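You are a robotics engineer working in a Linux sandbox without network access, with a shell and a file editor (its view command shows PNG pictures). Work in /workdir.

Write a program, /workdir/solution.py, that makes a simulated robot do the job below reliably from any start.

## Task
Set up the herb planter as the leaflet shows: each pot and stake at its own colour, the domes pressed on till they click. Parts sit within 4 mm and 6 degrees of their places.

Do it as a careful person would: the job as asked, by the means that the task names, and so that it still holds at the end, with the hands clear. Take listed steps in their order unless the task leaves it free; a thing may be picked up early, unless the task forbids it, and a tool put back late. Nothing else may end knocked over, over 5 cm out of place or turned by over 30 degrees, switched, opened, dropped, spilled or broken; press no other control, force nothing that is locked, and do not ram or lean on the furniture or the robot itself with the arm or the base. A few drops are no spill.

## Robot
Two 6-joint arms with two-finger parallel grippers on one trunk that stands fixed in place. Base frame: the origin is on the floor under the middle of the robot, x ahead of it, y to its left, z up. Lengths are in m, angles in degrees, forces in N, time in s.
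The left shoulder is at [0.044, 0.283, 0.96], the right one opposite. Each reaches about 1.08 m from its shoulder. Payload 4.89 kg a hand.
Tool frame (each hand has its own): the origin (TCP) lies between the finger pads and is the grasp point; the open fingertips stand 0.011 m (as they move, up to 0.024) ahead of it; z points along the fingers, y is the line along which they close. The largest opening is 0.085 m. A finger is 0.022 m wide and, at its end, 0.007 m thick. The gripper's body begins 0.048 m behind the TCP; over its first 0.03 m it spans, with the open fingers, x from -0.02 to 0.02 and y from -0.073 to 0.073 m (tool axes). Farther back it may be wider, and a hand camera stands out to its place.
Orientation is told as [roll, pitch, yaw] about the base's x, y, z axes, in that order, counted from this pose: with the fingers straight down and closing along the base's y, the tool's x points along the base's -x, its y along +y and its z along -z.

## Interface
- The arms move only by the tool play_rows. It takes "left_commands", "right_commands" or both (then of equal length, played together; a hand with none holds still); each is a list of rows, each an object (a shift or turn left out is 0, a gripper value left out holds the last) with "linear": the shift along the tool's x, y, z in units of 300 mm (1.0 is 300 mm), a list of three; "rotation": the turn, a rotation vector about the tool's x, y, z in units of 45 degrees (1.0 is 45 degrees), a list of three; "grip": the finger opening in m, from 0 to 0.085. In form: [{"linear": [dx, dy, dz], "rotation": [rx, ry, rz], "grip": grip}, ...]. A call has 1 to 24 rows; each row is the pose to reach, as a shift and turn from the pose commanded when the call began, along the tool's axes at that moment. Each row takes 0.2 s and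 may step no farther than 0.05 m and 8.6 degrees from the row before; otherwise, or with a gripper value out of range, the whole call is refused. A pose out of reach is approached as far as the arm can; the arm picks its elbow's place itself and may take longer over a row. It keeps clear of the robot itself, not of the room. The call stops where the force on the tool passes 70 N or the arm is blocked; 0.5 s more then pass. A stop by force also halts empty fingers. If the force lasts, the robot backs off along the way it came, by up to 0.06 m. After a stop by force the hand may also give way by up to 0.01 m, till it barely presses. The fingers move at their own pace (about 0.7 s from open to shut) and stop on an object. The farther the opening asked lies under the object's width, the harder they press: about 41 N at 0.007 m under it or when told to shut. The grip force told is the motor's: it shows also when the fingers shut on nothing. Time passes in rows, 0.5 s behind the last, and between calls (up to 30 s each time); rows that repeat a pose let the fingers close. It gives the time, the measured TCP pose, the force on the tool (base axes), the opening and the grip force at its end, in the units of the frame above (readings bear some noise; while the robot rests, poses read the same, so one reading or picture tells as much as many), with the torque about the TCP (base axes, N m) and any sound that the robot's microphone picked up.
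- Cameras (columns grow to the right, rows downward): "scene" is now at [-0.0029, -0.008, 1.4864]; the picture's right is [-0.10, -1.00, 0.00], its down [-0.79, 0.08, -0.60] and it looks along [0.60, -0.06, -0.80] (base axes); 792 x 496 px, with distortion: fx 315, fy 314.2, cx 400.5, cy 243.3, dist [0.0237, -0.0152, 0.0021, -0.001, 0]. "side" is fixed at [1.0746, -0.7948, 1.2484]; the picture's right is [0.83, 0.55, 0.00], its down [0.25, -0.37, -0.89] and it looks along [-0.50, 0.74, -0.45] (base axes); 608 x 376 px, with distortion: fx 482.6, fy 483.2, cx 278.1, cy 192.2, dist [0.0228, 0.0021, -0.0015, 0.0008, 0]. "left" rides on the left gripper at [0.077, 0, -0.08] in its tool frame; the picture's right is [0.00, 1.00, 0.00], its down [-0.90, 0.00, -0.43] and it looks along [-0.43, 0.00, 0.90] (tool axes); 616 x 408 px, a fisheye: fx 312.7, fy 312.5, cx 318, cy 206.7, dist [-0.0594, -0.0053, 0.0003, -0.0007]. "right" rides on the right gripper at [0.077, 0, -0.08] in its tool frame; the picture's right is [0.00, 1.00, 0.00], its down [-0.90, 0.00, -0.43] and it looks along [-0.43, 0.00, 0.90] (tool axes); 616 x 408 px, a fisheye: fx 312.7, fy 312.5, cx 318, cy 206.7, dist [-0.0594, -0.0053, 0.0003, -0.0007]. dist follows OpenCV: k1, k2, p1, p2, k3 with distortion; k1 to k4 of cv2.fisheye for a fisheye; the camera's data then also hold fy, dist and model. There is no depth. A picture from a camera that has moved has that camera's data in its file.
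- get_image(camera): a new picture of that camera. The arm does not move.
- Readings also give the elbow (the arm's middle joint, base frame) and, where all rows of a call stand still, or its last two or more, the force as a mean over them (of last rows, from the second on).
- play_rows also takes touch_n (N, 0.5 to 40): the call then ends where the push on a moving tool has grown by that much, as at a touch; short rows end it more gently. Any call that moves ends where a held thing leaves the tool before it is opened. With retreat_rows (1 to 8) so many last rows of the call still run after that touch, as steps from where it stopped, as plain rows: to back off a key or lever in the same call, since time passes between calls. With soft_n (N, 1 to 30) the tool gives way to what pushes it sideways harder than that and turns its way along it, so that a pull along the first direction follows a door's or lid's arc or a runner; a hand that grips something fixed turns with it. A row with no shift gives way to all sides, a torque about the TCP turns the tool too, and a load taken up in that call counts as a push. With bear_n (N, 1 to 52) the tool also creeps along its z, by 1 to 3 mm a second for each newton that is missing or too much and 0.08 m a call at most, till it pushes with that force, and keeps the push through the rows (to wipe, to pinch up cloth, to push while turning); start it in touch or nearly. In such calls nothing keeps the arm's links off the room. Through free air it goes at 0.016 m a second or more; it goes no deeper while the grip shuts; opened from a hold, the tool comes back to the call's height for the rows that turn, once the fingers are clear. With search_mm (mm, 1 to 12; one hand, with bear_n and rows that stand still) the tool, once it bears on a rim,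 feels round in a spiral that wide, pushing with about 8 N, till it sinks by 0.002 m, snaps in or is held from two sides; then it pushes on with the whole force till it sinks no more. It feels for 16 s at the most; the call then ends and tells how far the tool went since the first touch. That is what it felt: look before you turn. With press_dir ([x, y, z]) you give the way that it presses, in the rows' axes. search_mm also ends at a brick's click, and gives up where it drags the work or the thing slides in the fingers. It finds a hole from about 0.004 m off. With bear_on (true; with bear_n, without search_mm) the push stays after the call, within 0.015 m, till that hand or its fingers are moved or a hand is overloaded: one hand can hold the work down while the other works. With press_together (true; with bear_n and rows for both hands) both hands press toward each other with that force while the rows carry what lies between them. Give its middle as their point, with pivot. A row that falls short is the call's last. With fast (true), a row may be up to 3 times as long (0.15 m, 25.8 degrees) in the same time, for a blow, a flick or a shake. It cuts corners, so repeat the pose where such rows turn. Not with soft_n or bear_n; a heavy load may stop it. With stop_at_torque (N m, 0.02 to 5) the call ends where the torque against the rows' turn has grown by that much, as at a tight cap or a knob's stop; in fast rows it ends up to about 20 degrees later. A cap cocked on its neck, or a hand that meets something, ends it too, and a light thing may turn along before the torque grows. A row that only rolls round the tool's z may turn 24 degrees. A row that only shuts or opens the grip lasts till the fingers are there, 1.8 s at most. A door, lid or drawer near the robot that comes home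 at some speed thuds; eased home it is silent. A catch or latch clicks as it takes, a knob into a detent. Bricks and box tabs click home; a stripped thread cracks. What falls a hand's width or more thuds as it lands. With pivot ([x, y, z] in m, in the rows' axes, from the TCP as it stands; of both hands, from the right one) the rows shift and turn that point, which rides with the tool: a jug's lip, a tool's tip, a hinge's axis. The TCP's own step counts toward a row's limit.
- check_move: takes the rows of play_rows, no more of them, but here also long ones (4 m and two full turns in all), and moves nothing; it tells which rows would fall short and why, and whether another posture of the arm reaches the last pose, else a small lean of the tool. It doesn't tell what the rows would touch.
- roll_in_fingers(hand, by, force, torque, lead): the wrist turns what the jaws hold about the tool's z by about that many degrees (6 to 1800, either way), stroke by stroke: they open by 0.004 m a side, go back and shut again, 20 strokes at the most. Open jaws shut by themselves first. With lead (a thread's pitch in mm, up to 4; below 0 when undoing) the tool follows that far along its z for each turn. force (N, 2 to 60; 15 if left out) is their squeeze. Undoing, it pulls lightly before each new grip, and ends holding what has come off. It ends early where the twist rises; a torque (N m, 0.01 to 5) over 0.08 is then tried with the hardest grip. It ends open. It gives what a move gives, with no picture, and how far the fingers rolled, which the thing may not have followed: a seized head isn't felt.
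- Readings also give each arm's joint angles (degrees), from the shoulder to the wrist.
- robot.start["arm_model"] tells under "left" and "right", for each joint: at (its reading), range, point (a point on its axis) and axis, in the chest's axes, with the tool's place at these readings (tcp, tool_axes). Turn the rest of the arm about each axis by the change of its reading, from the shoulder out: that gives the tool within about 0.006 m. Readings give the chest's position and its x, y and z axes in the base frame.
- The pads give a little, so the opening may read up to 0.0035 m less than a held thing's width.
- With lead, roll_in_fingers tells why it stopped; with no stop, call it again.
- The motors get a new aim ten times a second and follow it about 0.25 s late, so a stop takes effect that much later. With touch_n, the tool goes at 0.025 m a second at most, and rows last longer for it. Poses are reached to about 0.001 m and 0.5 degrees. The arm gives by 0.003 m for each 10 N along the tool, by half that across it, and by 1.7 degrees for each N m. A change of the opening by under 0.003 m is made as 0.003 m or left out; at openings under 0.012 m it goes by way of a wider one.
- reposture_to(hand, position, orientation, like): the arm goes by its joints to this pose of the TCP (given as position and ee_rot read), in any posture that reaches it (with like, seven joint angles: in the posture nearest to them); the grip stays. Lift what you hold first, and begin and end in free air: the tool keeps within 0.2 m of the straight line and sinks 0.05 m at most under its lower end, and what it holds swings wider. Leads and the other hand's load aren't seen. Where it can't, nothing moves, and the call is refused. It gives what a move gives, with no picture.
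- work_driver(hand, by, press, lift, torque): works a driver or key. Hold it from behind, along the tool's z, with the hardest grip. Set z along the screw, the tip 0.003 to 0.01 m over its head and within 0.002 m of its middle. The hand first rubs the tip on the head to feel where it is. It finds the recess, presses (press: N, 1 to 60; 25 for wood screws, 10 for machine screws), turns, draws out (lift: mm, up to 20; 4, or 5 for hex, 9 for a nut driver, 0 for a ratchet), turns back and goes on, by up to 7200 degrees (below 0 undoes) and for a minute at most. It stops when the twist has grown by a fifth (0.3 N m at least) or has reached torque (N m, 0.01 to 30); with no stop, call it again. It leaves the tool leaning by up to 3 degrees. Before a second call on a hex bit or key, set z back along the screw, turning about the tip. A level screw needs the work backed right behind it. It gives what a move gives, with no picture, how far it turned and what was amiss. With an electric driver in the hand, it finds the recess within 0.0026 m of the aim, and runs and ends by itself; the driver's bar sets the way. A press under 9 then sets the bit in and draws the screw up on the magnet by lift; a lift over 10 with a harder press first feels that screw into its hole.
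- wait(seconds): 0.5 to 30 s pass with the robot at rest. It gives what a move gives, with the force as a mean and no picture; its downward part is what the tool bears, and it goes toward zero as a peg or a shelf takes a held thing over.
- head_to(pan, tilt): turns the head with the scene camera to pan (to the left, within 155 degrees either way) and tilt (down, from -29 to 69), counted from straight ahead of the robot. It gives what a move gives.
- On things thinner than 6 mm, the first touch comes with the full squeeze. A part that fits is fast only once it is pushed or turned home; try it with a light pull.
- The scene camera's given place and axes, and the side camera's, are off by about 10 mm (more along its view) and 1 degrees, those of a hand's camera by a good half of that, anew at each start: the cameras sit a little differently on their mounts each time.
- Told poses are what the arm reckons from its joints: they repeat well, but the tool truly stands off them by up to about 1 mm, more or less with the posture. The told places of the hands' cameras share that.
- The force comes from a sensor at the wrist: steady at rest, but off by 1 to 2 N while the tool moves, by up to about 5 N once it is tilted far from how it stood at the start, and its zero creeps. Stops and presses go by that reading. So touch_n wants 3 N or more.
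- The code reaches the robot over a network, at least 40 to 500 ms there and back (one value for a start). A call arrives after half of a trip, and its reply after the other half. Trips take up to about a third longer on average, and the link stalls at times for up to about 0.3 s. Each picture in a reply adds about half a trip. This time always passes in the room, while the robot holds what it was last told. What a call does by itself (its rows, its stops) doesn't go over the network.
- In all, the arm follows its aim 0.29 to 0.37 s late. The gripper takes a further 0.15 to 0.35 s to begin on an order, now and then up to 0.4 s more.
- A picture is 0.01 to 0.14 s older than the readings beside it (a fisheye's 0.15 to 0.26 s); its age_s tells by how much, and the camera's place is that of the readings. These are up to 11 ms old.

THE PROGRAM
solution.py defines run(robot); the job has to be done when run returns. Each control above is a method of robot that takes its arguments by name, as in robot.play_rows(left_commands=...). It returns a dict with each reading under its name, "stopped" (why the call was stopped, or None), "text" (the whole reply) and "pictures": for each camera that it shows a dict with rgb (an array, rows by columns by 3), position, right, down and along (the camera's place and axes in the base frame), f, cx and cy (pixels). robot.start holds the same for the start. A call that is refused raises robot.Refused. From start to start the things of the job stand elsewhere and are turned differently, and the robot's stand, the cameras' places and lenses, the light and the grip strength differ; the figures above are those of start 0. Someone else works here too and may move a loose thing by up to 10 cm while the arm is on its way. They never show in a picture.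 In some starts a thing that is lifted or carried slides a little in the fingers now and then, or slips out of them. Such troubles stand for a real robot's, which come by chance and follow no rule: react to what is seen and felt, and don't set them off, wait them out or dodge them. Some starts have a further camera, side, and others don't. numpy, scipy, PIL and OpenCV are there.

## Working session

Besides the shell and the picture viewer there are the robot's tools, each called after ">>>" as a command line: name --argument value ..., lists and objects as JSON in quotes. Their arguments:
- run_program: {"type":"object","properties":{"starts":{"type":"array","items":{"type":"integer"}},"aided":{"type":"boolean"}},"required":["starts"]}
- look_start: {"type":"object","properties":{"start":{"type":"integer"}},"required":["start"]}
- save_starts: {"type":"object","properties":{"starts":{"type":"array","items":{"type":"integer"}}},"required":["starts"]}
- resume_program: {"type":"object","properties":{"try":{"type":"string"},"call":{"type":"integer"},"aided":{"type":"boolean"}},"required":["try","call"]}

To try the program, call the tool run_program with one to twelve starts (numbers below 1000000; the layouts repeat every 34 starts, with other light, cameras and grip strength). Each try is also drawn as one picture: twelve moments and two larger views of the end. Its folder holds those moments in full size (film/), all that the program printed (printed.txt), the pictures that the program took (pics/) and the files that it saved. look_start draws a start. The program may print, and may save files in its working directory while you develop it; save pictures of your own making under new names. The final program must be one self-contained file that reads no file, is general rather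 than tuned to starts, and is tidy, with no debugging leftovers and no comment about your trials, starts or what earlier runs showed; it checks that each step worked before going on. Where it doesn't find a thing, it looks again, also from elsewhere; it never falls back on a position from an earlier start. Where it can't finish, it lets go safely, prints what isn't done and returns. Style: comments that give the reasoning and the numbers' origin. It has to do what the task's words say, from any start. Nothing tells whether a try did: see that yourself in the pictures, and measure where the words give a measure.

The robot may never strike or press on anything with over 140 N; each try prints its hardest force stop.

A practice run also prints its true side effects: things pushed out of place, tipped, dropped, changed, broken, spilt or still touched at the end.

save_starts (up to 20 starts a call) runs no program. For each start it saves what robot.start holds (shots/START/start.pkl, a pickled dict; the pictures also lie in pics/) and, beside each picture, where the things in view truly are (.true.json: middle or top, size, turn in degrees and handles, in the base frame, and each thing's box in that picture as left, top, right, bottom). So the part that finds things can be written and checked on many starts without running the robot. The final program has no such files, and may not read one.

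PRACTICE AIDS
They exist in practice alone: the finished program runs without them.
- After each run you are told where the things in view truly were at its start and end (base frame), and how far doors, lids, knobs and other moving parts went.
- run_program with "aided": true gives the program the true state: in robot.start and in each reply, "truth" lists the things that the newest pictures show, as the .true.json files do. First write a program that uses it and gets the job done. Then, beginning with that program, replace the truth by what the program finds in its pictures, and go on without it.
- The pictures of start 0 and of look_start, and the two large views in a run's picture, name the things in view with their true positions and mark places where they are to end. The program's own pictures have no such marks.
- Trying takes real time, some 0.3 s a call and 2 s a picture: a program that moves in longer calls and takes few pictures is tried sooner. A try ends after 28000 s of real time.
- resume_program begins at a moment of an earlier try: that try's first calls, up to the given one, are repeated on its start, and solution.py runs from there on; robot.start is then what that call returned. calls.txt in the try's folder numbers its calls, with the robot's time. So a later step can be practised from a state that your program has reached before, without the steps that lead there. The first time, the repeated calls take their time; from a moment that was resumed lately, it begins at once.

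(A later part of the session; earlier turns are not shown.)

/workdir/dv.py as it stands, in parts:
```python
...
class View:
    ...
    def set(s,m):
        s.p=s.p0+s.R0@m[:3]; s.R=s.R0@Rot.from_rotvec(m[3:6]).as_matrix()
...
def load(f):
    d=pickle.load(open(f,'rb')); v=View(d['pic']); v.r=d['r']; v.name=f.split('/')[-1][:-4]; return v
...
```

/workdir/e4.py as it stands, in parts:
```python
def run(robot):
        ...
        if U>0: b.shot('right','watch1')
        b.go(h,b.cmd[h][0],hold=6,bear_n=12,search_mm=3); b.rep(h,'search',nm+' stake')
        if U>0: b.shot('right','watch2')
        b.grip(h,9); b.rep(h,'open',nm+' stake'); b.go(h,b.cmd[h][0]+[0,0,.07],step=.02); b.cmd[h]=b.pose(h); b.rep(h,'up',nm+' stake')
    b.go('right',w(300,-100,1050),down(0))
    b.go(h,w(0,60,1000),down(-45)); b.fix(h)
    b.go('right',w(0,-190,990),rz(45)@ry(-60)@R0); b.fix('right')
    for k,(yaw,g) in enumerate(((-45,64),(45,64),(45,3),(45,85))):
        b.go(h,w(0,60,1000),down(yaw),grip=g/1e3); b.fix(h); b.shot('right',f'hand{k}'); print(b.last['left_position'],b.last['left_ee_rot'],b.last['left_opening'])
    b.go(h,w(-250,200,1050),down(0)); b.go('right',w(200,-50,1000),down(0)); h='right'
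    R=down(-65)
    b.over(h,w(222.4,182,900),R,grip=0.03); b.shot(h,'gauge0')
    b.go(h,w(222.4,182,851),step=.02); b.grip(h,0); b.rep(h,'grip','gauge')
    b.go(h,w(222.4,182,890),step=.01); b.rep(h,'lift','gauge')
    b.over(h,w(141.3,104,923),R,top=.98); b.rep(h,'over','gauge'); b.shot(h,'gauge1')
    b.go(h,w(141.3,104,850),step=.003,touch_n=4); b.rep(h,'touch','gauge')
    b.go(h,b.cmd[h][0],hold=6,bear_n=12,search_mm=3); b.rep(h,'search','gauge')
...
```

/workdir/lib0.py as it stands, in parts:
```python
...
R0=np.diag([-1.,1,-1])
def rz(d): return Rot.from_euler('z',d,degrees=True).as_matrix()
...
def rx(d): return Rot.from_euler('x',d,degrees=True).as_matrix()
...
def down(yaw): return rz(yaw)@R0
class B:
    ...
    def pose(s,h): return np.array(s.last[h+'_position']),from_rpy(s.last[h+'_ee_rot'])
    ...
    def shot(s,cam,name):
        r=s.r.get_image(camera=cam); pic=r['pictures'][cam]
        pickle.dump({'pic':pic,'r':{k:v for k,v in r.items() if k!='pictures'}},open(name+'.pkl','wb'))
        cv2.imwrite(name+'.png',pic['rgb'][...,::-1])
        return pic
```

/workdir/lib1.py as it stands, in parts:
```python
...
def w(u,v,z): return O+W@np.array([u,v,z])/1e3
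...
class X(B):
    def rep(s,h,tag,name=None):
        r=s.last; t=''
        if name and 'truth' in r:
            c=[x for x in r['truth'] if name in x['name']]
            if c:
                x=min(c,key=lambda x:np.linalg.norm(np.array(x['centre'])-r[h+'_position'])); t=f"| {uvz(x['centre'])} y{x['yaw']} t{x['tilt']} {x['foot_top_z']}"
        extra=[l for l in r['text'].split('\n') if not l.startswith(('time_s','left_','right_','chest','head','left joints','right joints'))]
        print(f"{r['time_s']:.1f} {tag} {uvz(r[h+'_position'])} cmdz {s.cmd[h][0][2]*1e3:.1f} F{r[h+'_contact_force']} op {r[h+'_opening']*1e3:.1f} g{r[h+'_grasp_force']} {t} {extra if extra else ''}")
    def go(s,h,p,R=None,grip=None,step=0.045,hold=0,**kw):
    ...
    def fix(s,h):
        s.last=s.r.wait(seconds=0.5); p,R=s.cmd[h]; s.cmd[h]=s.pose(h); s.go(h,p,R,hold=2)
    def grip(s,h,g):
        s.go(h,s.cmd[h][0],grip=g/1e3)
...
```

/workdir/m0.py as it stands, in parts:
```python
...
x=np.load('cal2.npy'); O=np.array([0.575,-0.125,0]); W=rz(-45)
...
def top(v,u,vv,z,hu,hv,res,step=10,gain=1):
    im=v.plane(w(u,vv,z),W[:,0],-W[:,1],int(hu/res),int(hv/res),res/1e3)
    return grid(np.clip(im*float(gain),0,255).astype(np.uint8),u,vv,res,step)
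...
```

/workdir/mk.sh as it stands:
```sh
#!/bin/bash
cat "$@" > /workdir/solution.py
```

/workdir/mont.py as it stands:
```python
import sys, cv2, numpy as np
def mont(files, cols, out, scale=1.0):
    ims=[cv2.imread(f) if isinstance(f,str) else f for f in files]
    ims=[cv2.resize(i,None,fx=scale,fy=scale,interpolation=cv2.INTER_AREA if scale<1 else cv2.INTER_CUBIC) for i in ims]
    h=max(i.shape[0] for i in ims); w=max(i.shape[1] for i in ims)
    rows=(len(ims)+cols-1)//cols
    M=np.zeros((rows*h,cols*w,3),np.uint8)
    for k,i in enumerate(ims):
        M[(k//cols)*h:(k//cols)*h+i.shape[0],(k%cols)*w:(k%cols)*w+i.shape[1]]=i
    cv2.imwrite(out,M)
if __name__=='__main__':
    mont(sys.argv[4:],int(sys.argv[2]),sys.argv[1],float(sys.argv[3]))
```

View /workdir/v/a.png

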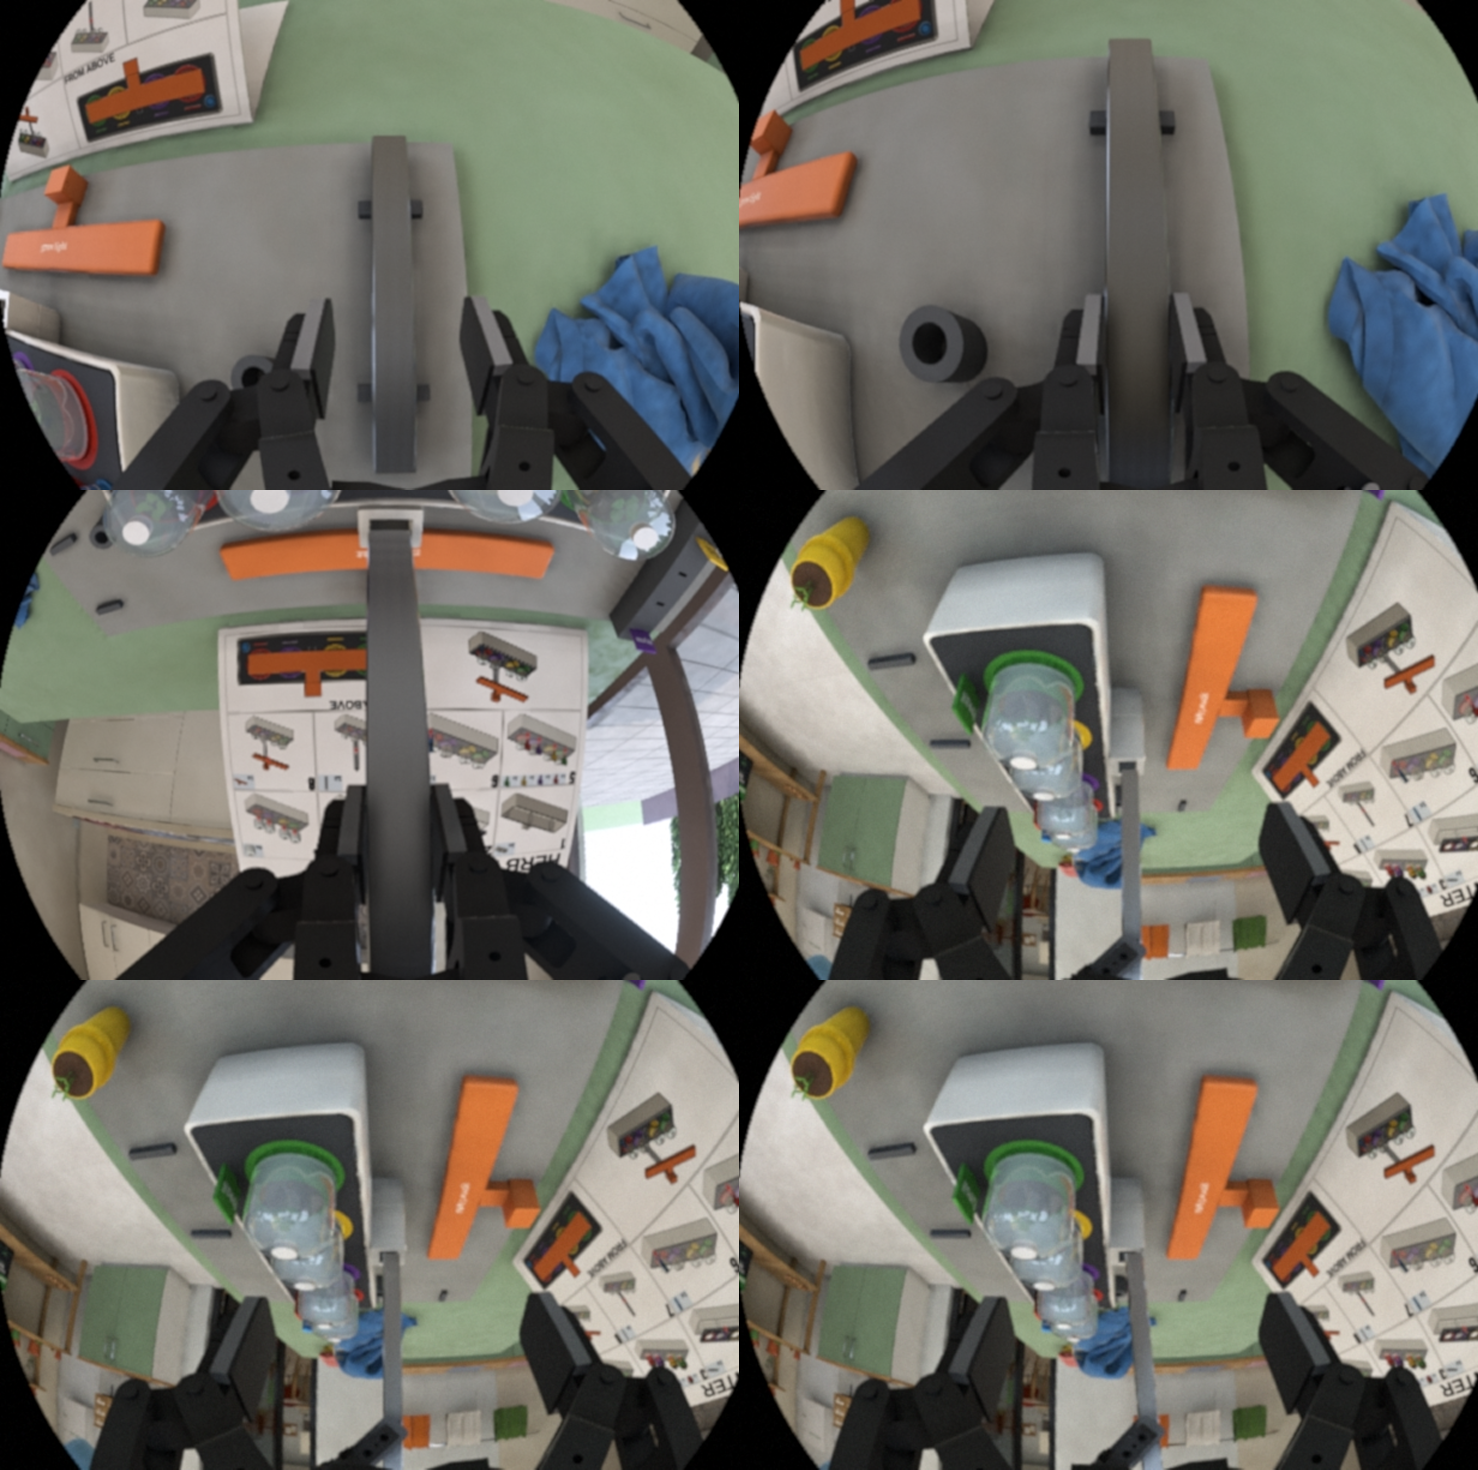

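```bash
cd /workdir; cat > t3.py <<'EOF'
from m0 import *
ims=[]
for f,m in(('010_start2/m3',x[:6]),('010_start2/w0',x[6:12]),('006_start2/deckin',x[6:12]),('010_start2/w2',x[6:12])):
    v=load(f'runs/{f}.pkl'); v.set(m)
    ims.append(top(v,0,190,820,36,36,.125,5))
mont(ims,2,'v/b.png')
EOF
python3 t3.py
```

```text
(no output)
```

View /workdir/v/b.png

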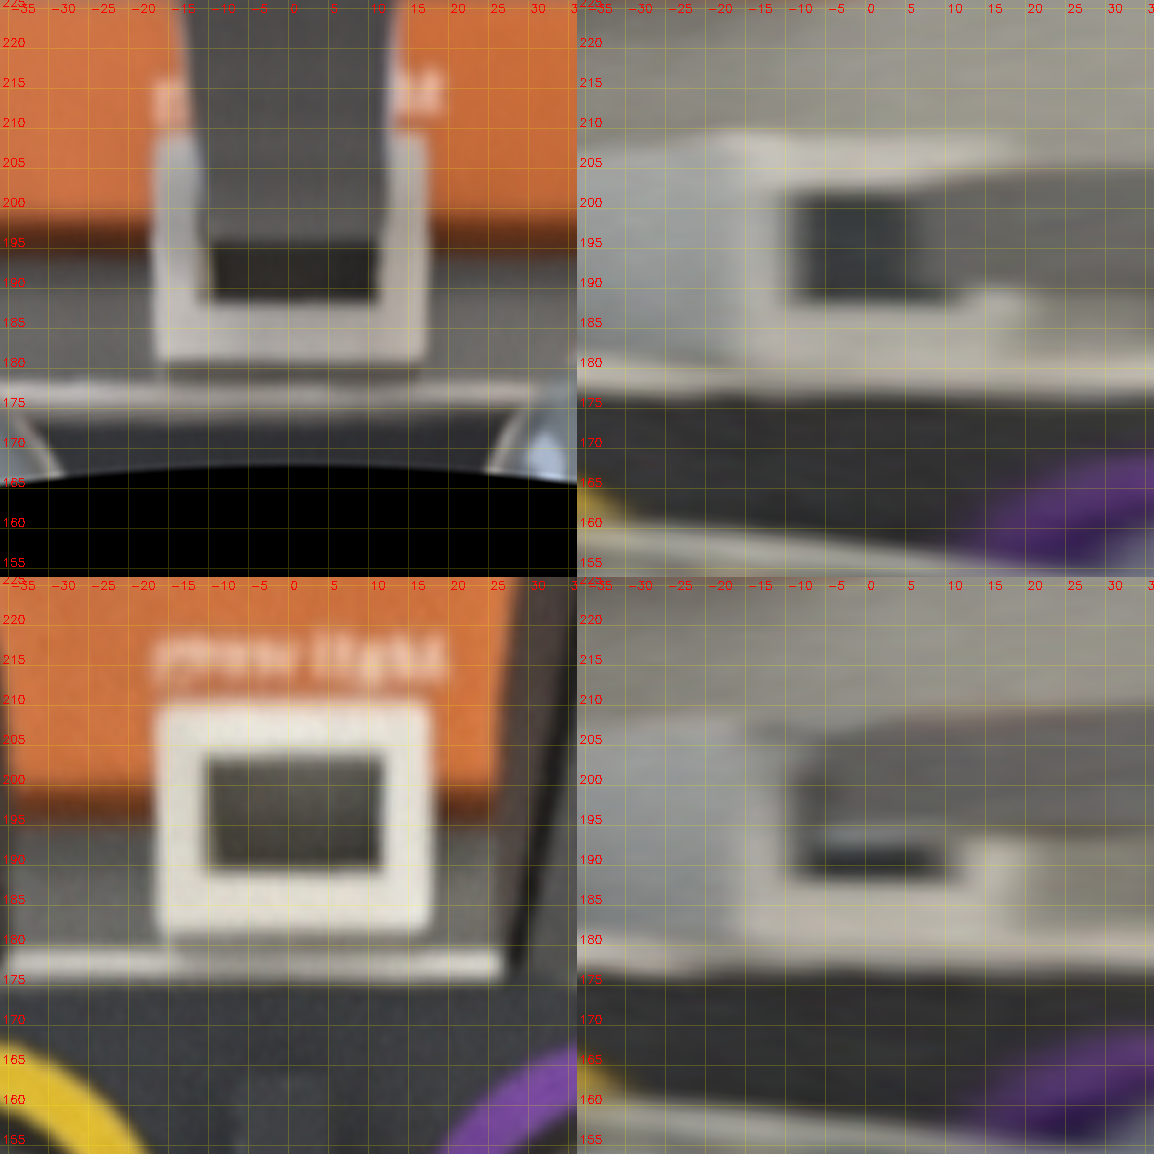

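```bash
cd /workdir; cat > e6.py <<'EOF'
def run(robot):
    b=X(robot); h='right'
    b.go('left',w(-250,196,1050),down(0))
    Ri=W@rx(45)@rz(-90)@R0@rz(180)
    b.go(h,w(-0.1,195.1-13.3,980),Ri,hold=2); b.rep(h,'over','mast')
    for dv in(0,.6,-.6,1.2,-1.2):
        b.go(h,w(-0.1,195.1-13.3+dv,978),hold=1)
        b.go(h,w(-0.1,195.1-13.3+dv,962),step=.002,touch_n=4); b.rep(h,'touch','mast')
        if b.cmd[h][0][2]<.968: break
    b.go(h,b.cmd[h][0]-[0,0,.06],step=.003,touch_n=8); b.rep(h,'touch','mast')
    b.go(h,b.cmd[h][0],hold=8,bear_n=25,press_dir=(Ri.T@[0,0,-1]).tolist()); b.rep(h,'bear','mast')
    b.grip(h,45); b.rep(h,'open','mast')
    b.go(h,b.cmd[h][0]-Ri[:,2]*.08,step=.02); b.cmd[h]=b.pose(h); b.rep(h,'back','mast')
    b.go(h,w(0,195,1060),down(45),grip=0); b.fix(h)
    b.go(h,w(0,195,1025)); b.go(h,w(0,195,960),step=.003,touch_n=4); b.rep(h,'top','mast')
    b.go(h,b.cmd[h][0],hold=14,bear_n=45); b.rep(h,'bear','mast')
    b.go(h,w(0,195,1100)); b.cmd[h]=b.pose(h); b.go(h,w(250,-50,1100),down(0),grip=.085); b.rep(h,'away','mast')
    h='left'; R=down(-45)
    b.go(h,w(-100,300,1050),R); b.go(h,w(-.3,319.7,900),grip=.05); b.fix(h); b.shot(h,'l0')
    for k in range(3):
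        b.go(h,w(-.3,319.7,789),step=.02,touch_n=10); b.rep(h,'at','grow'); b.grip(h,0); b.rep(h,'grip','grow'); b.shot(h,'l1')
        b.go(h,w(-.3,319.7,830),step=.01); b.rep(h,'lift','grow')
        if b.last['left_opening']>.01: break
        b.grip(h,45)
    b.go(h,w(-.3,319.7,1070),step=.03); b.go(h,w(0,195,1070),step=.03); b.fix(h); b.rep(h,'over','grow'); b.shot(h,'l2')
EOF
./mk.sh lib0.py kin.py lib1.py e6.py
```

```text
(no output)
```

>>> resume_program --try "010_start2" --call 311 --aided true

```text
start 2: the program ran to its end; ended at 613 s after 38 calls; force stops 0; side effects: garden lamp is still touched; picture: runs/011_start2/film.png
truly, at the start (base frame, m): pot deck middle [0.575, -0.125, 0.773], turned -45.0 degrees; basil seedling pot middle [0.476, 0.09, 0.786], turned -45.0 degrees; basil stake middle [0.577, 0.245, 0.779], turned -45.0 degrees; dill seedling pot middle [0.354, 0.085, 0.786], turned -45.0 degrees; dill stake middle [0.509, 0.177, 0.779], turned -45.0 degrees; thyme seedling pot middle [0.412, 0.141, 0.786], turned -45.0 degrees; thyme stake middle [0.611, 0.278, 0.779], turned -45.0 degrees; cress seedling pot middle [0.401, 0.001, 0.786], turned 76.0 degrees; cress stake middle [0.543, 0.211, 0.779], turned -45.0 degrees; water gauge middle [0.861, -0.154, 0.795], turned -45.0 degrees; lamp mast middle [0.947, -0.17, 0.766], turned -45.0 degrees; grow lamp middle [0.779, 0.079, 0.768], turned -45.0 degrees; clear dome middle [0.819, -0.214, 0.774], turned 53.0 degrees; clear dome middle [0.774, -0.373, 0.774], turned 120.0 degrees; clear dome middle [0.848, -0.283, 0.774], turned -45.0 degrees; clear dome middle [0.75, -0.26, 0.774], turned 32.0 degrees
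truly, at the end (base frame, m): pot deck middle [0.666, -0.033, 0.821], turned -45.0 degrees; basil seedling pot middle [0.596, 0.05, 0.816], turned -45.0 degrees; basil stake middle [0.566, 0.02, 0.815], turned -45.0 degrees; dill seedling pot middle [0.432, 0.03, 0.786], turned -17.0 degrees; dill stake middle [0.509, 0.177, 0.779], turned -45.0 degrees; thyme seedling pot middle [0.703, -0.059, 0.816], turned -46.0 degrees; thyme stake middle [0.611, 0.279, 0.779], turned -45.0 degrees; cress seedling pot middle [0.748, -0.104, 0.816], turned 80.0 degrees; cress stake middle [0.719, -0.132, 0.815], turned -45.0 degrees; water gauge middle [0.746, -0.152, 0.806], turned -45.0 degrees; lamp mast middle [0.713, 0.013, 0.881], turned 135.0 degrees; grow lamp middle [0.691, -0.01, 1.044], turned -45.0 degrees; clear dome middle [0.596, 0.05, 0.846], turned 38.0 degrees; clear dome middle [0.64, 0.004, 0.84], turned 119.0 degrees; clear dome middle [0.703, -0.059, 0.846], turned -46.0 degrees; clear dome middle [0.748, -0.104, 0.845], turned 35.0 degrees
] op 22.1 g42.6 | [ -0.  195.2 921. ] y135.0 t1 [0.821, 1.021] ["stopped in row 6 (right hand): the force on the tool changed by as much as was asked; the commanded pose now lies on the row's line, as far along as the tool got"]
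556.2 touch [  0.3 182.9 973.6] cmdz 973.6 F[0.7, -0.9, -0.4] op 22.1 g42.7 | [ -0.  196.6 921. ] y135.0 t1 [0.821, 1.021] ["stopped in row 6 (right hand): the force on the tool changed by as much as was asked; the commanded pose now lies on the row's line, as far along as the tool got"]
559.4 touch [ -0.7 181.  972.9] cmdz 972.9 F[0.6, -0.2, -0.9] op 22.1 g42.5 | [ -0.7 194.5 920. ] y135.0 t1 [0.82, 1.02] ["stopped in row 5 (right hand): the force on the tool changed by as much as was asked; the commanded pose now lies on the row's line, as far along as the tool got"]
563.5 touch [ -0.4 180.7 933.8] cmdz 933.8 F[0.8, -0.1, 0.4] op 22.1 g43.0 | [ -0.  193.7 881. ] y135.0 t1 [0.781, 0.981] ["stopped in row 17 (right hand): the force on the tool changed by as much as was asked; the commanded pose now lies on the row's line, as far along as the tool got"]
566.3 bear [ -0.1 180.2 933.4] cmdz 933.4 F[1.0, -1.5, 24.1] op 22.1 g43.0 | [ -0.  193.7 881. ] y135.0 t1 [0.781, 0.981] 
568.7 open [ -0.4 180.  933.4] cmdz 933.4 F[1.0, -0.7, -0.6] op 44.9 g0.1 | [ -0.  195.2 881. ] y135.0 t0 [0.781, 0.981] 
570.7 back [ -0.6 124.9 977.4] cmdz 977.4 F[1.3, 0.3, -1.1] op 44.9 g0.1 | [ -0.  195.2 881. ] y135.0 t0 [0.781, 0.981] 
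579.5 top [   0.3  195.2 1005.1] cmdz 1005.1 F[-1.0, -0.3, 0.6] op 0.0 g32.6 | [ -0.  195.2 881. ] y135.0 t0 [0.781, 0.981] ["stopped in row 10 (right hand): the force on the tool changed by as much as was asked; the commanded pose now lies on the row's line, as far along as the tool got"]
583.5 bear [   0.2  195.8 1005. ] cmdz 1005.0 F[-4.1, -0.4, 44.5] op 0.0 g32.3 | [ -0.  195.2 881. ] y135.0 t0 [0.781, 0.981] 
587.7 away [ 251.1  -49.1 1099.4] cmdz 1100.0 F[-0.1, -0.4, -0.8] op 84.9 g0.0 | [ -0.  195.2 881. ] y135.0 t0 [0.781, 0.981] 
600.6 at [  0.8 319.8 788.9] cmdz 789.0 F[-0.3, 0.3, -0.2] op 50.4 g0.1 | [  0.  288.5 768. ] y-45.0 t0 [0.751, 0.785] 
602.3 grip [  0.7 319.8 788.8] cmdz 789.0 F[-0.5, 0.7, -0.2] op 26.0 g43.0 | [  0.  288.5 768. ] y-45.0 t0 [0.751, 0.785] 
604.8 lift [  0.4 319.8 830.2] cmdz 830.0 F[0.9, -0.3, -1.9] op 26.0 g42.5 | [  0.  288.5 809. ] y-45.0 t0 [0.792, 0.826] 
612.4 over [   0.7  194.9 1070.2] cmdz 1070.0 F[0.9, 1.2, -1.7] op 26.0 g42.5 | [   0.7  163.3 1044. ] y-45.0 t0 [1.027, 1.061]
```

```bash
cd /workdir; ls; cat lib0.py; cat lib1.py; cat kin.py; cat dv.py
```

```text
cal2.npy
dv.py
e1.py
e2.py
e3.py
e4.py
e5.py
e6.py
kin.py
kinlib.py
lib0.py
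lib1.py
m0.py
mk.sh
mont.py
pics
runs
shots
solution.py
start0
t1.py
t2.py
t3.py
t4.py
truth.py
v
import numpy as np, cv2, json, pickle, time
from scipy.spatial.transform import Rotation as Rot, Slerp
R0=np.diag([-1.,1,-1])
def rz(d): return Rot.from_euler('z',d,degrees=True).as_matrix()
def ry(d): return Rot.from_euler('y',d,degrees=True).as_matrix()
def rx(d): return Rot.from_euler('x',d,degrees=True).as_matrix()
def from_rpy(e): return Rot.from_euler('xyz',e,degrees=True).as_matrix()@R0
def to_rpy(R): return Rot.from_matrix(R@R0).as_euler('xyz',degrees=True)
def down(yaw): return rz(yaw)@R0
class B:
    def __init__(s,robot):
        s.r=robot; s.last=robot.start; s.n=0
        s.cmd={h:s.pose(h) for h in('left','right')}
    def pose(s,h): return np.array(s.last[h+'_position']),from_rpy(s.last[h+'_ee_rot'])
    def rows(s,h,poses,grip=None):
        p0,Q0=s.cmd[h]; out=[]
        for p,R in poses:
            d={'linear':(Q0.T@(p-p0)/0.3).tolist(),'rotation':(Rot.from_matrix(Q0.T@R).as_rotvec(degrees=True)/45).tolist()}
            if grip is not None: d['grip']=grip
            out.append(d)
        return out
    def path(s,a,b,step=0.045,ang=8.0):
        n=max(1,int(np.ceil(max(np.linalg.norm(b[0]-a[0])/step,np.degrees(Rot.from_matrix(a[1].T@b[1]).magnitude())/ang))))
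        sl=Slerp([0,1],Rot.from_matrix([a[1],b[1]]))
        return [(a[0]+(b[0]-a[0])*k/n,sl(k/n).as_matrix()) for k in range(1,n+1)]
    def move(s,h,p,R=None,grip=None,step=0.045,ang=8.0,**kw):
        p=np.array(p,float); R=s.cmd[h][1] if R is None else R
        P=s.path(s.cmd[h],(p,R),step,ang)
        while P:
            c,P=P[:24],P[24:]
            s.last=s.r.play_rows(**{h+'_commands':s.rows(h,c,grip)},**kw)
            s.cmd[h]=c[-1]
            if s.last['stopped']:
                print('STOP',s.last['stopped']); s.cmd[h]=s.pose(h); break
        q,Q=s.pose(h)
        print(h,'t',s.last['time_s'],'at',q,'err mm',np.round((q-p)*1e3,1),'rot',np.round(Rot.from_matrix(Q@R.T).as_rotvec(degrees=True),2),'F',s.last[h+'_contact_force'],'op',s.last[h+'_opening'],s.last[h+'_grasp_force'],'J',s.last[h+'_joint angles'],list(s.last.get('pictures',{})))
        return s.last
    def shot(s,cam,name):
        r=s.r.get_image(camera=cam); pic=r['pictures'][cam]
        pickle.dump({'pic':pic,'r':{k:v for k,v in r.items() if k!='pictures'}},open(name+'.pkl','wb'))
        cv2.imwrite(name+'.png',pic['rgb'][...,::-1])
        return pic
np.set_printoptions(suppress=True)
O=np.array([0.575,-0.125,0]); W=rz(-45)
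def w(u,v,z): return O+W@np.array([u,v,z])/1e3
def uvz(p): return np.round(W.T@(np.array(p)-O)*1e3,1)
def ext(o): return 11+np.sqrt(57.5**2-(37-(85-o)/2)**2)-44
class X(B):
    def rep(s,h,tag,name=None):
        r=s.last; t=''
        if name and 'truth' in r:
            c=[x for x in r['truth'] if name in x['name']]
            if c:
                x=min(c,key=lambda x:np.linalg.norm(np.array(x['centre'])-r[h+'_position'])); t=f"| {uvz(x['centre'])} y{x['yaw']} t{x['tilt']} {x['foot_top_z']}"
        extra=[l for l in r['text'].split('\n') if not l.startswith(('time_s','left_','right_','chest','head','left joints','right joints'))]
        print(f"{r['time_s']:.1f} {tag} {uvz(r[h+'_position'])} cmdz {s.cmd[h][0][2]*1e3:.1f} F{r[h+'_contact_force']} op {r[h+'_opening']*1e3:.1f} g{r[h+'_grasp_force']} {t} {extra if extra else ''}")
    def go(s,h,p,R=None,grip=None,step=0.045,hold=0,**kw):
        p=np.array(p,float); R=s.cmd[h][1] if R is None else R
        P=s.path(s.cmd[h],(p,R),step,8.0); P+=[P[-1]]*hold
        while P:
            c,P=P[:24],P[24:]
            s.last=s.r.play_rows(**{h+'_commands':s.rows(h,c,grip)},**kw)
            s.cmd[h]=c[-1]
            if s.last['stopped'] or 'bear_n' in kw:
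                s.cmd[h]=s.pose(h); break
    def fix(s,h):
        s.last=s.r.wait(seconds=0.5); p,R=s.cmd[h]; s.cmd[h]=s.pose(h); s.go(h,p,R,hold=2)
    def grip(s,h,g):
        s.go(h,s.cmd[h][0],grip=g/1e3)
    def over(s,h,p,R,top=0.95,grip=None):
        a=s.cmd[h][0]; s.go(h,[a[0],a[1],max(top,a[2])]); s.go(h,[p[0],p[1],top],R,grip); s.go(h,p); s.fix(h)
class Kin:
    def __init__(s,start,h):
        m=start['arm_model'][h]; k=[0,1,3,4,5,6]
        s.q0=np.array(m['at'])[k]; s.rng=np.array(m['range'])[k]
        C=np.array(start['chest axes']).T; c=np.array(start['chest position'])
        s.pt=np.array(m['point'])[k]@C.T+c; s.ax=np.array(m['axis'])[k]@C.T
        s.ax/=np.linalg.norm(s.ax,axis=1)[:,None]
        s.tcp=C@m['tcp']+c; s.R=Rot.from_matrix(C@np.array(m['tool_axes']).T).as_matrix()
    def fk(s,q):
        Rs=Rot.from_rotvec(s.ax*np.radians(q-s.q0)[:,None]).as_matrix()
        R=np.eye(3); t=np.zeros(3); P=[];A=[]
        for i in range(6):
            P.append(R@s.pt[i]+t); A.append(R@s.ax[i])
            t=t+R@(s.pt[i]-Rs[i]@s.pt[i]); R=R@Rs[i]
        return R@s.tcp+t,R@s.R,np.array(P),np.array(A)
    def ik(s,p,R,q):
        q=np.array(q,float)
        for it in range(60):
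            x,Q,P,A=s.fk(q)
            e=np.r_[p-x,0.3*Rot.from_matrix(R@Q.T).as_rotvec()]
            if np.linalg.norm(e)<2e-4: return q
            J=np.r_[np.cross(A,x-P).T,0.3*A.T]
            d=np.degrees(J.T@np.linalg.solve(J@J.T+1e-4*np.eye(6),e))
            q=np.clip(q+d*min(1,20/np.abs(d).max()),s.rng[:,0],s.rng[:,1])
        return None
import numpy as np, cv2, pickle, glob
from scipy.spatial.transform import Rotation as Rot
from scipy.optimize import least_squares
from scipy import ndimage as ndi
from lib0 import *
from mont import mont
class View:
    def __init__(s,pic,mount=None):
        s.pic=pic; s.img=pic['rgb'].astype(np.float32)
        s.p0=np.array(pic['position'],float); s.R0=Rot.from_matrix(np.c_[pic['right'],pic['down'],pic['along']]).as_matrix()
        s.f=np.array([pic['f'],pic['fy']]); s.c=np.array([pic['cx'],pic['cy']]); s.k=np.array(pic['dist']); s.fish=pic['model']=='fisheye'
        s.set(np.zeros(6) if mount is None else mount)
    def set(s,m):
        s.p=s.p0+s.R0@m[:3]; s.R=s.R0@Rot.from_rotvec(m[3:6]).as_matrix()
    def project(s,P):
        q=(np.asarray(P)-s.p)@s.R; r=np.hypot(q[...,0],q[...,1])+1e-12
        if s.fish:
            t=np.arctan2(r,q[...,2]); t2=t*t; k=s.k
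            return q[...,:2]*(t*(1+t2*(k[0]+t2*(k[1]+t2*(k[2]+t2*k[3]))))/r)[...,None]*s.f+s.c
        x=q[...,0]/q[...,2]; y=q[...,1]/q[...,2]; r2=x*x+y*y; k=s.k
        g=1+r2*(k[0]+r2*(k[1]+r2*k[4]))
        return np.stack([x*g+2*k[2]*x*y+k[3]*(r2+2*x*x),y*g+k[2]*(r2+2*y*y)+2*k[3]*x*y],-1)*s.f+s.c
    def ray(s,px):
        d=(np.asarray(px,float)-s.c)/s.f; td=np.linalg.norm(d,axis=-1)+1e-12; t=td.copy(); k=s.k
        for i in range(8):
            t2=t*t; t=td/(1+t2*(k[0]+t2*(k[1]+t2*(k[2]+t2*k[3]))))
        return np.concatenate([d*(np.sin(t)/td)[...,None],np.cos(t)[...,None]],-1)@s.R.T
    def onplane(s,px,z):
        d=s.ray(px); return s.p+d*((z-s.p[2])/d[...,2])[...,None]
    def sample(s,px,img=None):
        img=s.img if img is None else img
        sh=px.shape[:-1]; q=px.reshape(-1,2)
        if img.ndim==2: return ndi.map_coordinates(img,[q[:,1],q[:,0]],order=1).reshape(sh)
        return np.stack([ndi.map_coordinates(img[...,c],[q[:,1],q[:,0]],order=1) for c in range(3)],-1).reshape(sh+(3,))
    def plane(s,o,a,b,na,nb,res):
        i,j=np.meshgrid(np.arange(-na,na+1),np.arange(-nb,nb+1))
        px=s.project(o+(i[...,None]*a+j[...,None]*b)*res).astype(np.float32)
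        return cv2.remap(s.pic['rgb'],px[...,0],px[...,1],cv2.INTER_CUBIC)
def load(f):
    d=pickle.load(open(f,'rb')); v=View(d['pic']); v.r=d['r']; v.name=f.split('/')[-1][:-4]; return v
def edges(v,P,N,img,reach,sign=-1):
    a=v.project(P); n=v.project(P+N*1e-4)-a; n/=np.linalg.norm(n,axis=1)[:,None]
    t=np.arange(-reach-2,reach+2.01,0.25)
    pr=v.sample(a[:,None]+t[None,:,None]*n[:,None],img)
    g=sign*ndi.gaussian_filter1d(pr,3.0,axis=1,order=1,mode='nearest')[:,8:-8]*4; t=t[8:-8]
    k=np.clip(g.argmax(1),1,len(t)-2); i=np.arange(len(a)); g0,g1,g2=g[i,k-1],g[i,k],g[i,k+1]
    off=t[k]+0.25*np.clip(0.5*(g0-g2)/np.minimum(g0-2*g1+g2,-1e-6),-1,1)
    ok=(g1>=g0)&(g1>=g2)&(a[:,0]>4)&(a[:,0]<611)&(a[:,1]>4)&(a[:,1]<403)&(np.hypot(*(a-v.c).T)<305)
    return a+off[:,None]*n,n,np.where(ok,g1,0)
```

```bash
cd /workdir; cat t2.py; cat m0.py; cat e6.py; tail -20 runs/011_start2/calls.txt; ls runs/011_start2 runs/011_start2/pics
```

```text
from dv import *
from scipy.signal import fftconvolve
O=np.array([0.575,-0.125,0]); W=rz(-45)
V=[load(f) for f in sorted(glob.glob('runs/005_start2/cal*.pkl'))]
for v in V:
    v.h=0 if v.name[3]=='R' else 1
    v.chroma=v.img.max(2)-v.img.min(2)
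th=np.linspace(0,2*np.pi,48,endpoint=False); C=np.c_[np.cos(th),np.sin(th),0*th]
def model(x):
    d=x[12:16]; g=x[16:]
    Rr=rz(np.degrees(d[3])); P=[];N=[];S=[]
    for u in(-g[0],-g[1],g[1],g[0]):
        for r,s in((g[2],1),(g[3],-1)):
            P.append(np.array([u,0,0])+r*C); N.append(-C*s); 
    return np.concatenate(P)@Rr.T+d[:3],np.concatenate(N)@Rr.T
x=np.r_[np.zeros(12),O[0]+.004,O[1]+.004,0.769,np.radians(-45),.107,.045,.023,.030]
# coarse: shift per view
obs=[]
for v in V:
    P,N=model(x); best=None
    for du in np.arange(-14,15,1.5):
        for dv in np.arange(-14,15,1.5):
            Q=P-N*0.0035+[du/1e3,dv/1e3,0]; s=v.sample(v.project(Q),v.chroma).mean()
            if best is None or s>best[0]: best=(s,du,dv)
    m,n,g=edges(v,P+[best[1]/1e3,best[2]/1e3,0],N,v.chroma,3); obs.append((m,n,g>10))
def res(x,split=False):
    P,N=model(x); out=[]
    for v,(m,n,ok) in zip(V,obs):
        v.set(x[6*v.h:6*v.h+6]); out.append(((v.project(P)-m)*n).sum(1)[ok])
    return out if split else np.concatenate(out)
for it in range(3):
    r=least_squares(res,x,loss='cauchy',f_scale=0.5,x_scale=1e-3); x=r.x
    rr=res(x,True); P,N=model(x)
    obs=[(lambda m,n,g:(m,n,g>10))(*edges(v,P,N,v.chroma,2.5)) for v in V]
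print(np.round(x[:3]*1e3,2),np.round(np.degrees(x[3:6]),2),np.round(x[6:9]*1e3,2),np.round(np.degrees(x[9:12]),2))
print(np.round(x[12:15],4),np.degrees(x[15]),np.round(x[16:]*1e3,2))
for v,(m,n,ok),r in zip(V,obs,res(x,True)):
    f=lambda d:((v.project(P+d)-m)*n).sum(1)[ok]
    s=least_squares(f,np.zeros(3),loss='cauchy',f_scale=.3,x_scale=1e-3)
    print(v.name,ok.sum(),'mad',np.round(np.median(abs(r)),2),'shift',np.round(s.x*1e3,2),'mad',np.round(np.median(abs(s.fun)),2))
np.save('cal2.npy',x)
from dv import *
x=np.load('cal2.npy'); O=np.array([0.575,-0.125,0]); W=rz(-45)
def L(n,run='005_start2'):
    v=load(f'runs/{run}/{n}.pkl')
    right=n[:4] in('calR','gaug','mast','dome') or (run[:3]=='004' and n in('deck1','tank1'))
    v.set(x[:6] if right else x[6:12]); return v
def w(u,v,z): return O+W@np.array([u,v,z])/1e3
def grid(im,c0,c1,res,step=10):
    im=im[...,::-1].copy(); h,wd=im.shape[:2]; o=im.copy()
    for a in range(-1000,1200,step):
        i=int(round(wd//2+(a-c0)/res)); j=int(round(h//2-(a-c1)/res))
        if 0<=i<wd: cv2.line(o,(i,0),(i,h),(0,255,255),1); cv2.putText(im,str(a),(i+2,12),0,.38,(0,0,255)); cv2.putText(o,str(a),(i+2,12),0,.38,(0,0,255))
        if 0<=j<h: cv2.line(o,(0,j),(wd,j),(0,255,255),1); cv2.putText(im,str(a),(2,j-2),0,.38,(0,0,255)); cv2.putText(o,str(a),(2,j-2),0,.38,(0,0,255))
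    return cv2.addWeighted(im,.8,o,.2,0)
def top(v,u,vv,z,hu,hv,res,step=10,gain=1):
    im=v.plane(w(u,vv,z),W[:,0],-W[:,1],int(hu/res),int(hv/res),res/1e3)
    return grid(np.clip(im*float(gain),0,255).astype(np.uint8),u,vv,res,step)
def side(v,u,vv,z,hu,hv,res,step=10,a=None,gain=1):
    c=w(u,vv,z)
    if a is None:
        d=c-v.p; a=np.cross(d,[0,0,1]); a/=np.linalg.norm(a)
    im=v.plane(c,a,np.array([0,0,-1.]),int(hu/res),int(hv/res),res/1e3)
    return grid(np.clip(im*float(gain),0,255).astype(np.uint8),0,z,res,step)
def sweep(views,u,vv,hu,hv,zs):
    out=[]
    for z in zs:
        ims=[cv2.GaussianBlur(v.plane(w(u,vv,z),W[:,0],-W[:,1],int(hu*2),int(hv*2),.0005).astype(np.float32).mean(2),(0,0),1) for v in views]
        g=[np.dstack(np.gradient(i)) for i in ims]; g=[a/np.linalg.norm(a) for a in g]
        out.append(np.linalg.norm(np.mean(g,0)))
    return np.round(zs[int(np.argmax(out))],1),round(max(out),2)
def run(robot):
    b=X(robot); h='right'
    b.go('left',w(-250,196,1050),down(0))
    Ri=W@rx(45)@rz(-90)@R0@rz(180)
    b.go(h,w(-0.1,195.1-13.3,980),Ri,hold=2); b.rep(h,'over','mast')
    for dv in(0,.6,-.6,1.2,-1.2):
        b.go(h,w(-0.1,195.1-13.3+dv,978),hold=1)
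        b.go(h,w(-0.1,195.1-13.3+dv,962),step=.002,touch_n=4); b.rep(h,'touch','mast')
        if b.cmd[h][0][2]<.968: break
    b.go(h,b.cmd[h][0]-[0,0,.06],step=.003,touch_n=8); b.rep(h,'touch','mast')
    b.go(h,b.cmd[h][0],hold=8,bear_n=25,press_dir=(Ri.T@[0,0,-1]).tolist()); b.rep(h,'bear','mast')
    b.grip(h,45); b.rep(h,'open','mast')
    b.go(h,b.cmd[h][0]-Ri[:,2]*.08,step=.02); b.cmd[h]=b.pose(h); b.rep(h,'back','mast')
    b.go(h,w(0,195,1060),down(45),grip=0); b.fix(h)
    b.go(h,w(0,195,1025)); b.go(h,w(0,195,960),step=.003,touch_n=4); b.rep(h,'top','mast')
    b.go(h,b.cmd[h][0],hold=14,bear_n=45); b.rep(h,'bear','mast')
    b.go(h,w(0,195,1100)); b.cmd[h]=b.pose(h); b.go(h,w(250,-50,1100),down(0),grip=.085); b.rep(h,'away','mast')
    h='left'; R=down(-45)
    b.go(h,w(-100,300,1050),R); b.go(h,w(-.3,319.7,900),grip=.05); b.fix(h); b.shot(h,'l0')
    for k in range(3):
        b.go(h,w(-.3,319.7,789),step=.02,touch_n=10); b.rep(h,'at','grow'); b.grip(h,0); b.rep(h,'grip','grow'); b.shot(h,'l1')
        b.go(h,w(-.3,319.7,830),step=.01); b.rep(h,'lift','grow')
        if b.last['left_opening']>.01: break
        b.grip(h,45)
    b.go(h,w(-.3,319.7,1070),step=.03); b.go(h,w(0,195,1070),step=.03); b.fix(h); b.rep(h,'over','grow'); b.shot(h,'l2')
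330 575.7 s play_rows
331 576.9 s play_rows
332 579.5 s play_rows
333 583.5 s play_rows
334 585.1 s play_rows
335 587.7 s play_rows
336 589.9 s play_rows
337 591.8 s play_rows
338 593.1 s wait
339 594.7 s play_rows
340 595.0 s get_image
341 600.6 s play_rows
342 602.3 s play_rows
343 602.6 s get_image
344 604.8 s play_rows
345 607.5 s play_rows
346 609.5 s play_rows
347 610.8 s wait
348 612.4 s play_rows
349 612.6 s get_image
runs/011_start2:
calls.txt
film
film.png
l0.pkl
l0.png
l1.pkl
l1.png
l2.pkl
l2.png
pics
printed.txt
solution.py

runs/011_start2/pics:
392_left.json
392_left.png
395_left.json
395_left.png
401_left.json
401_left.png
```

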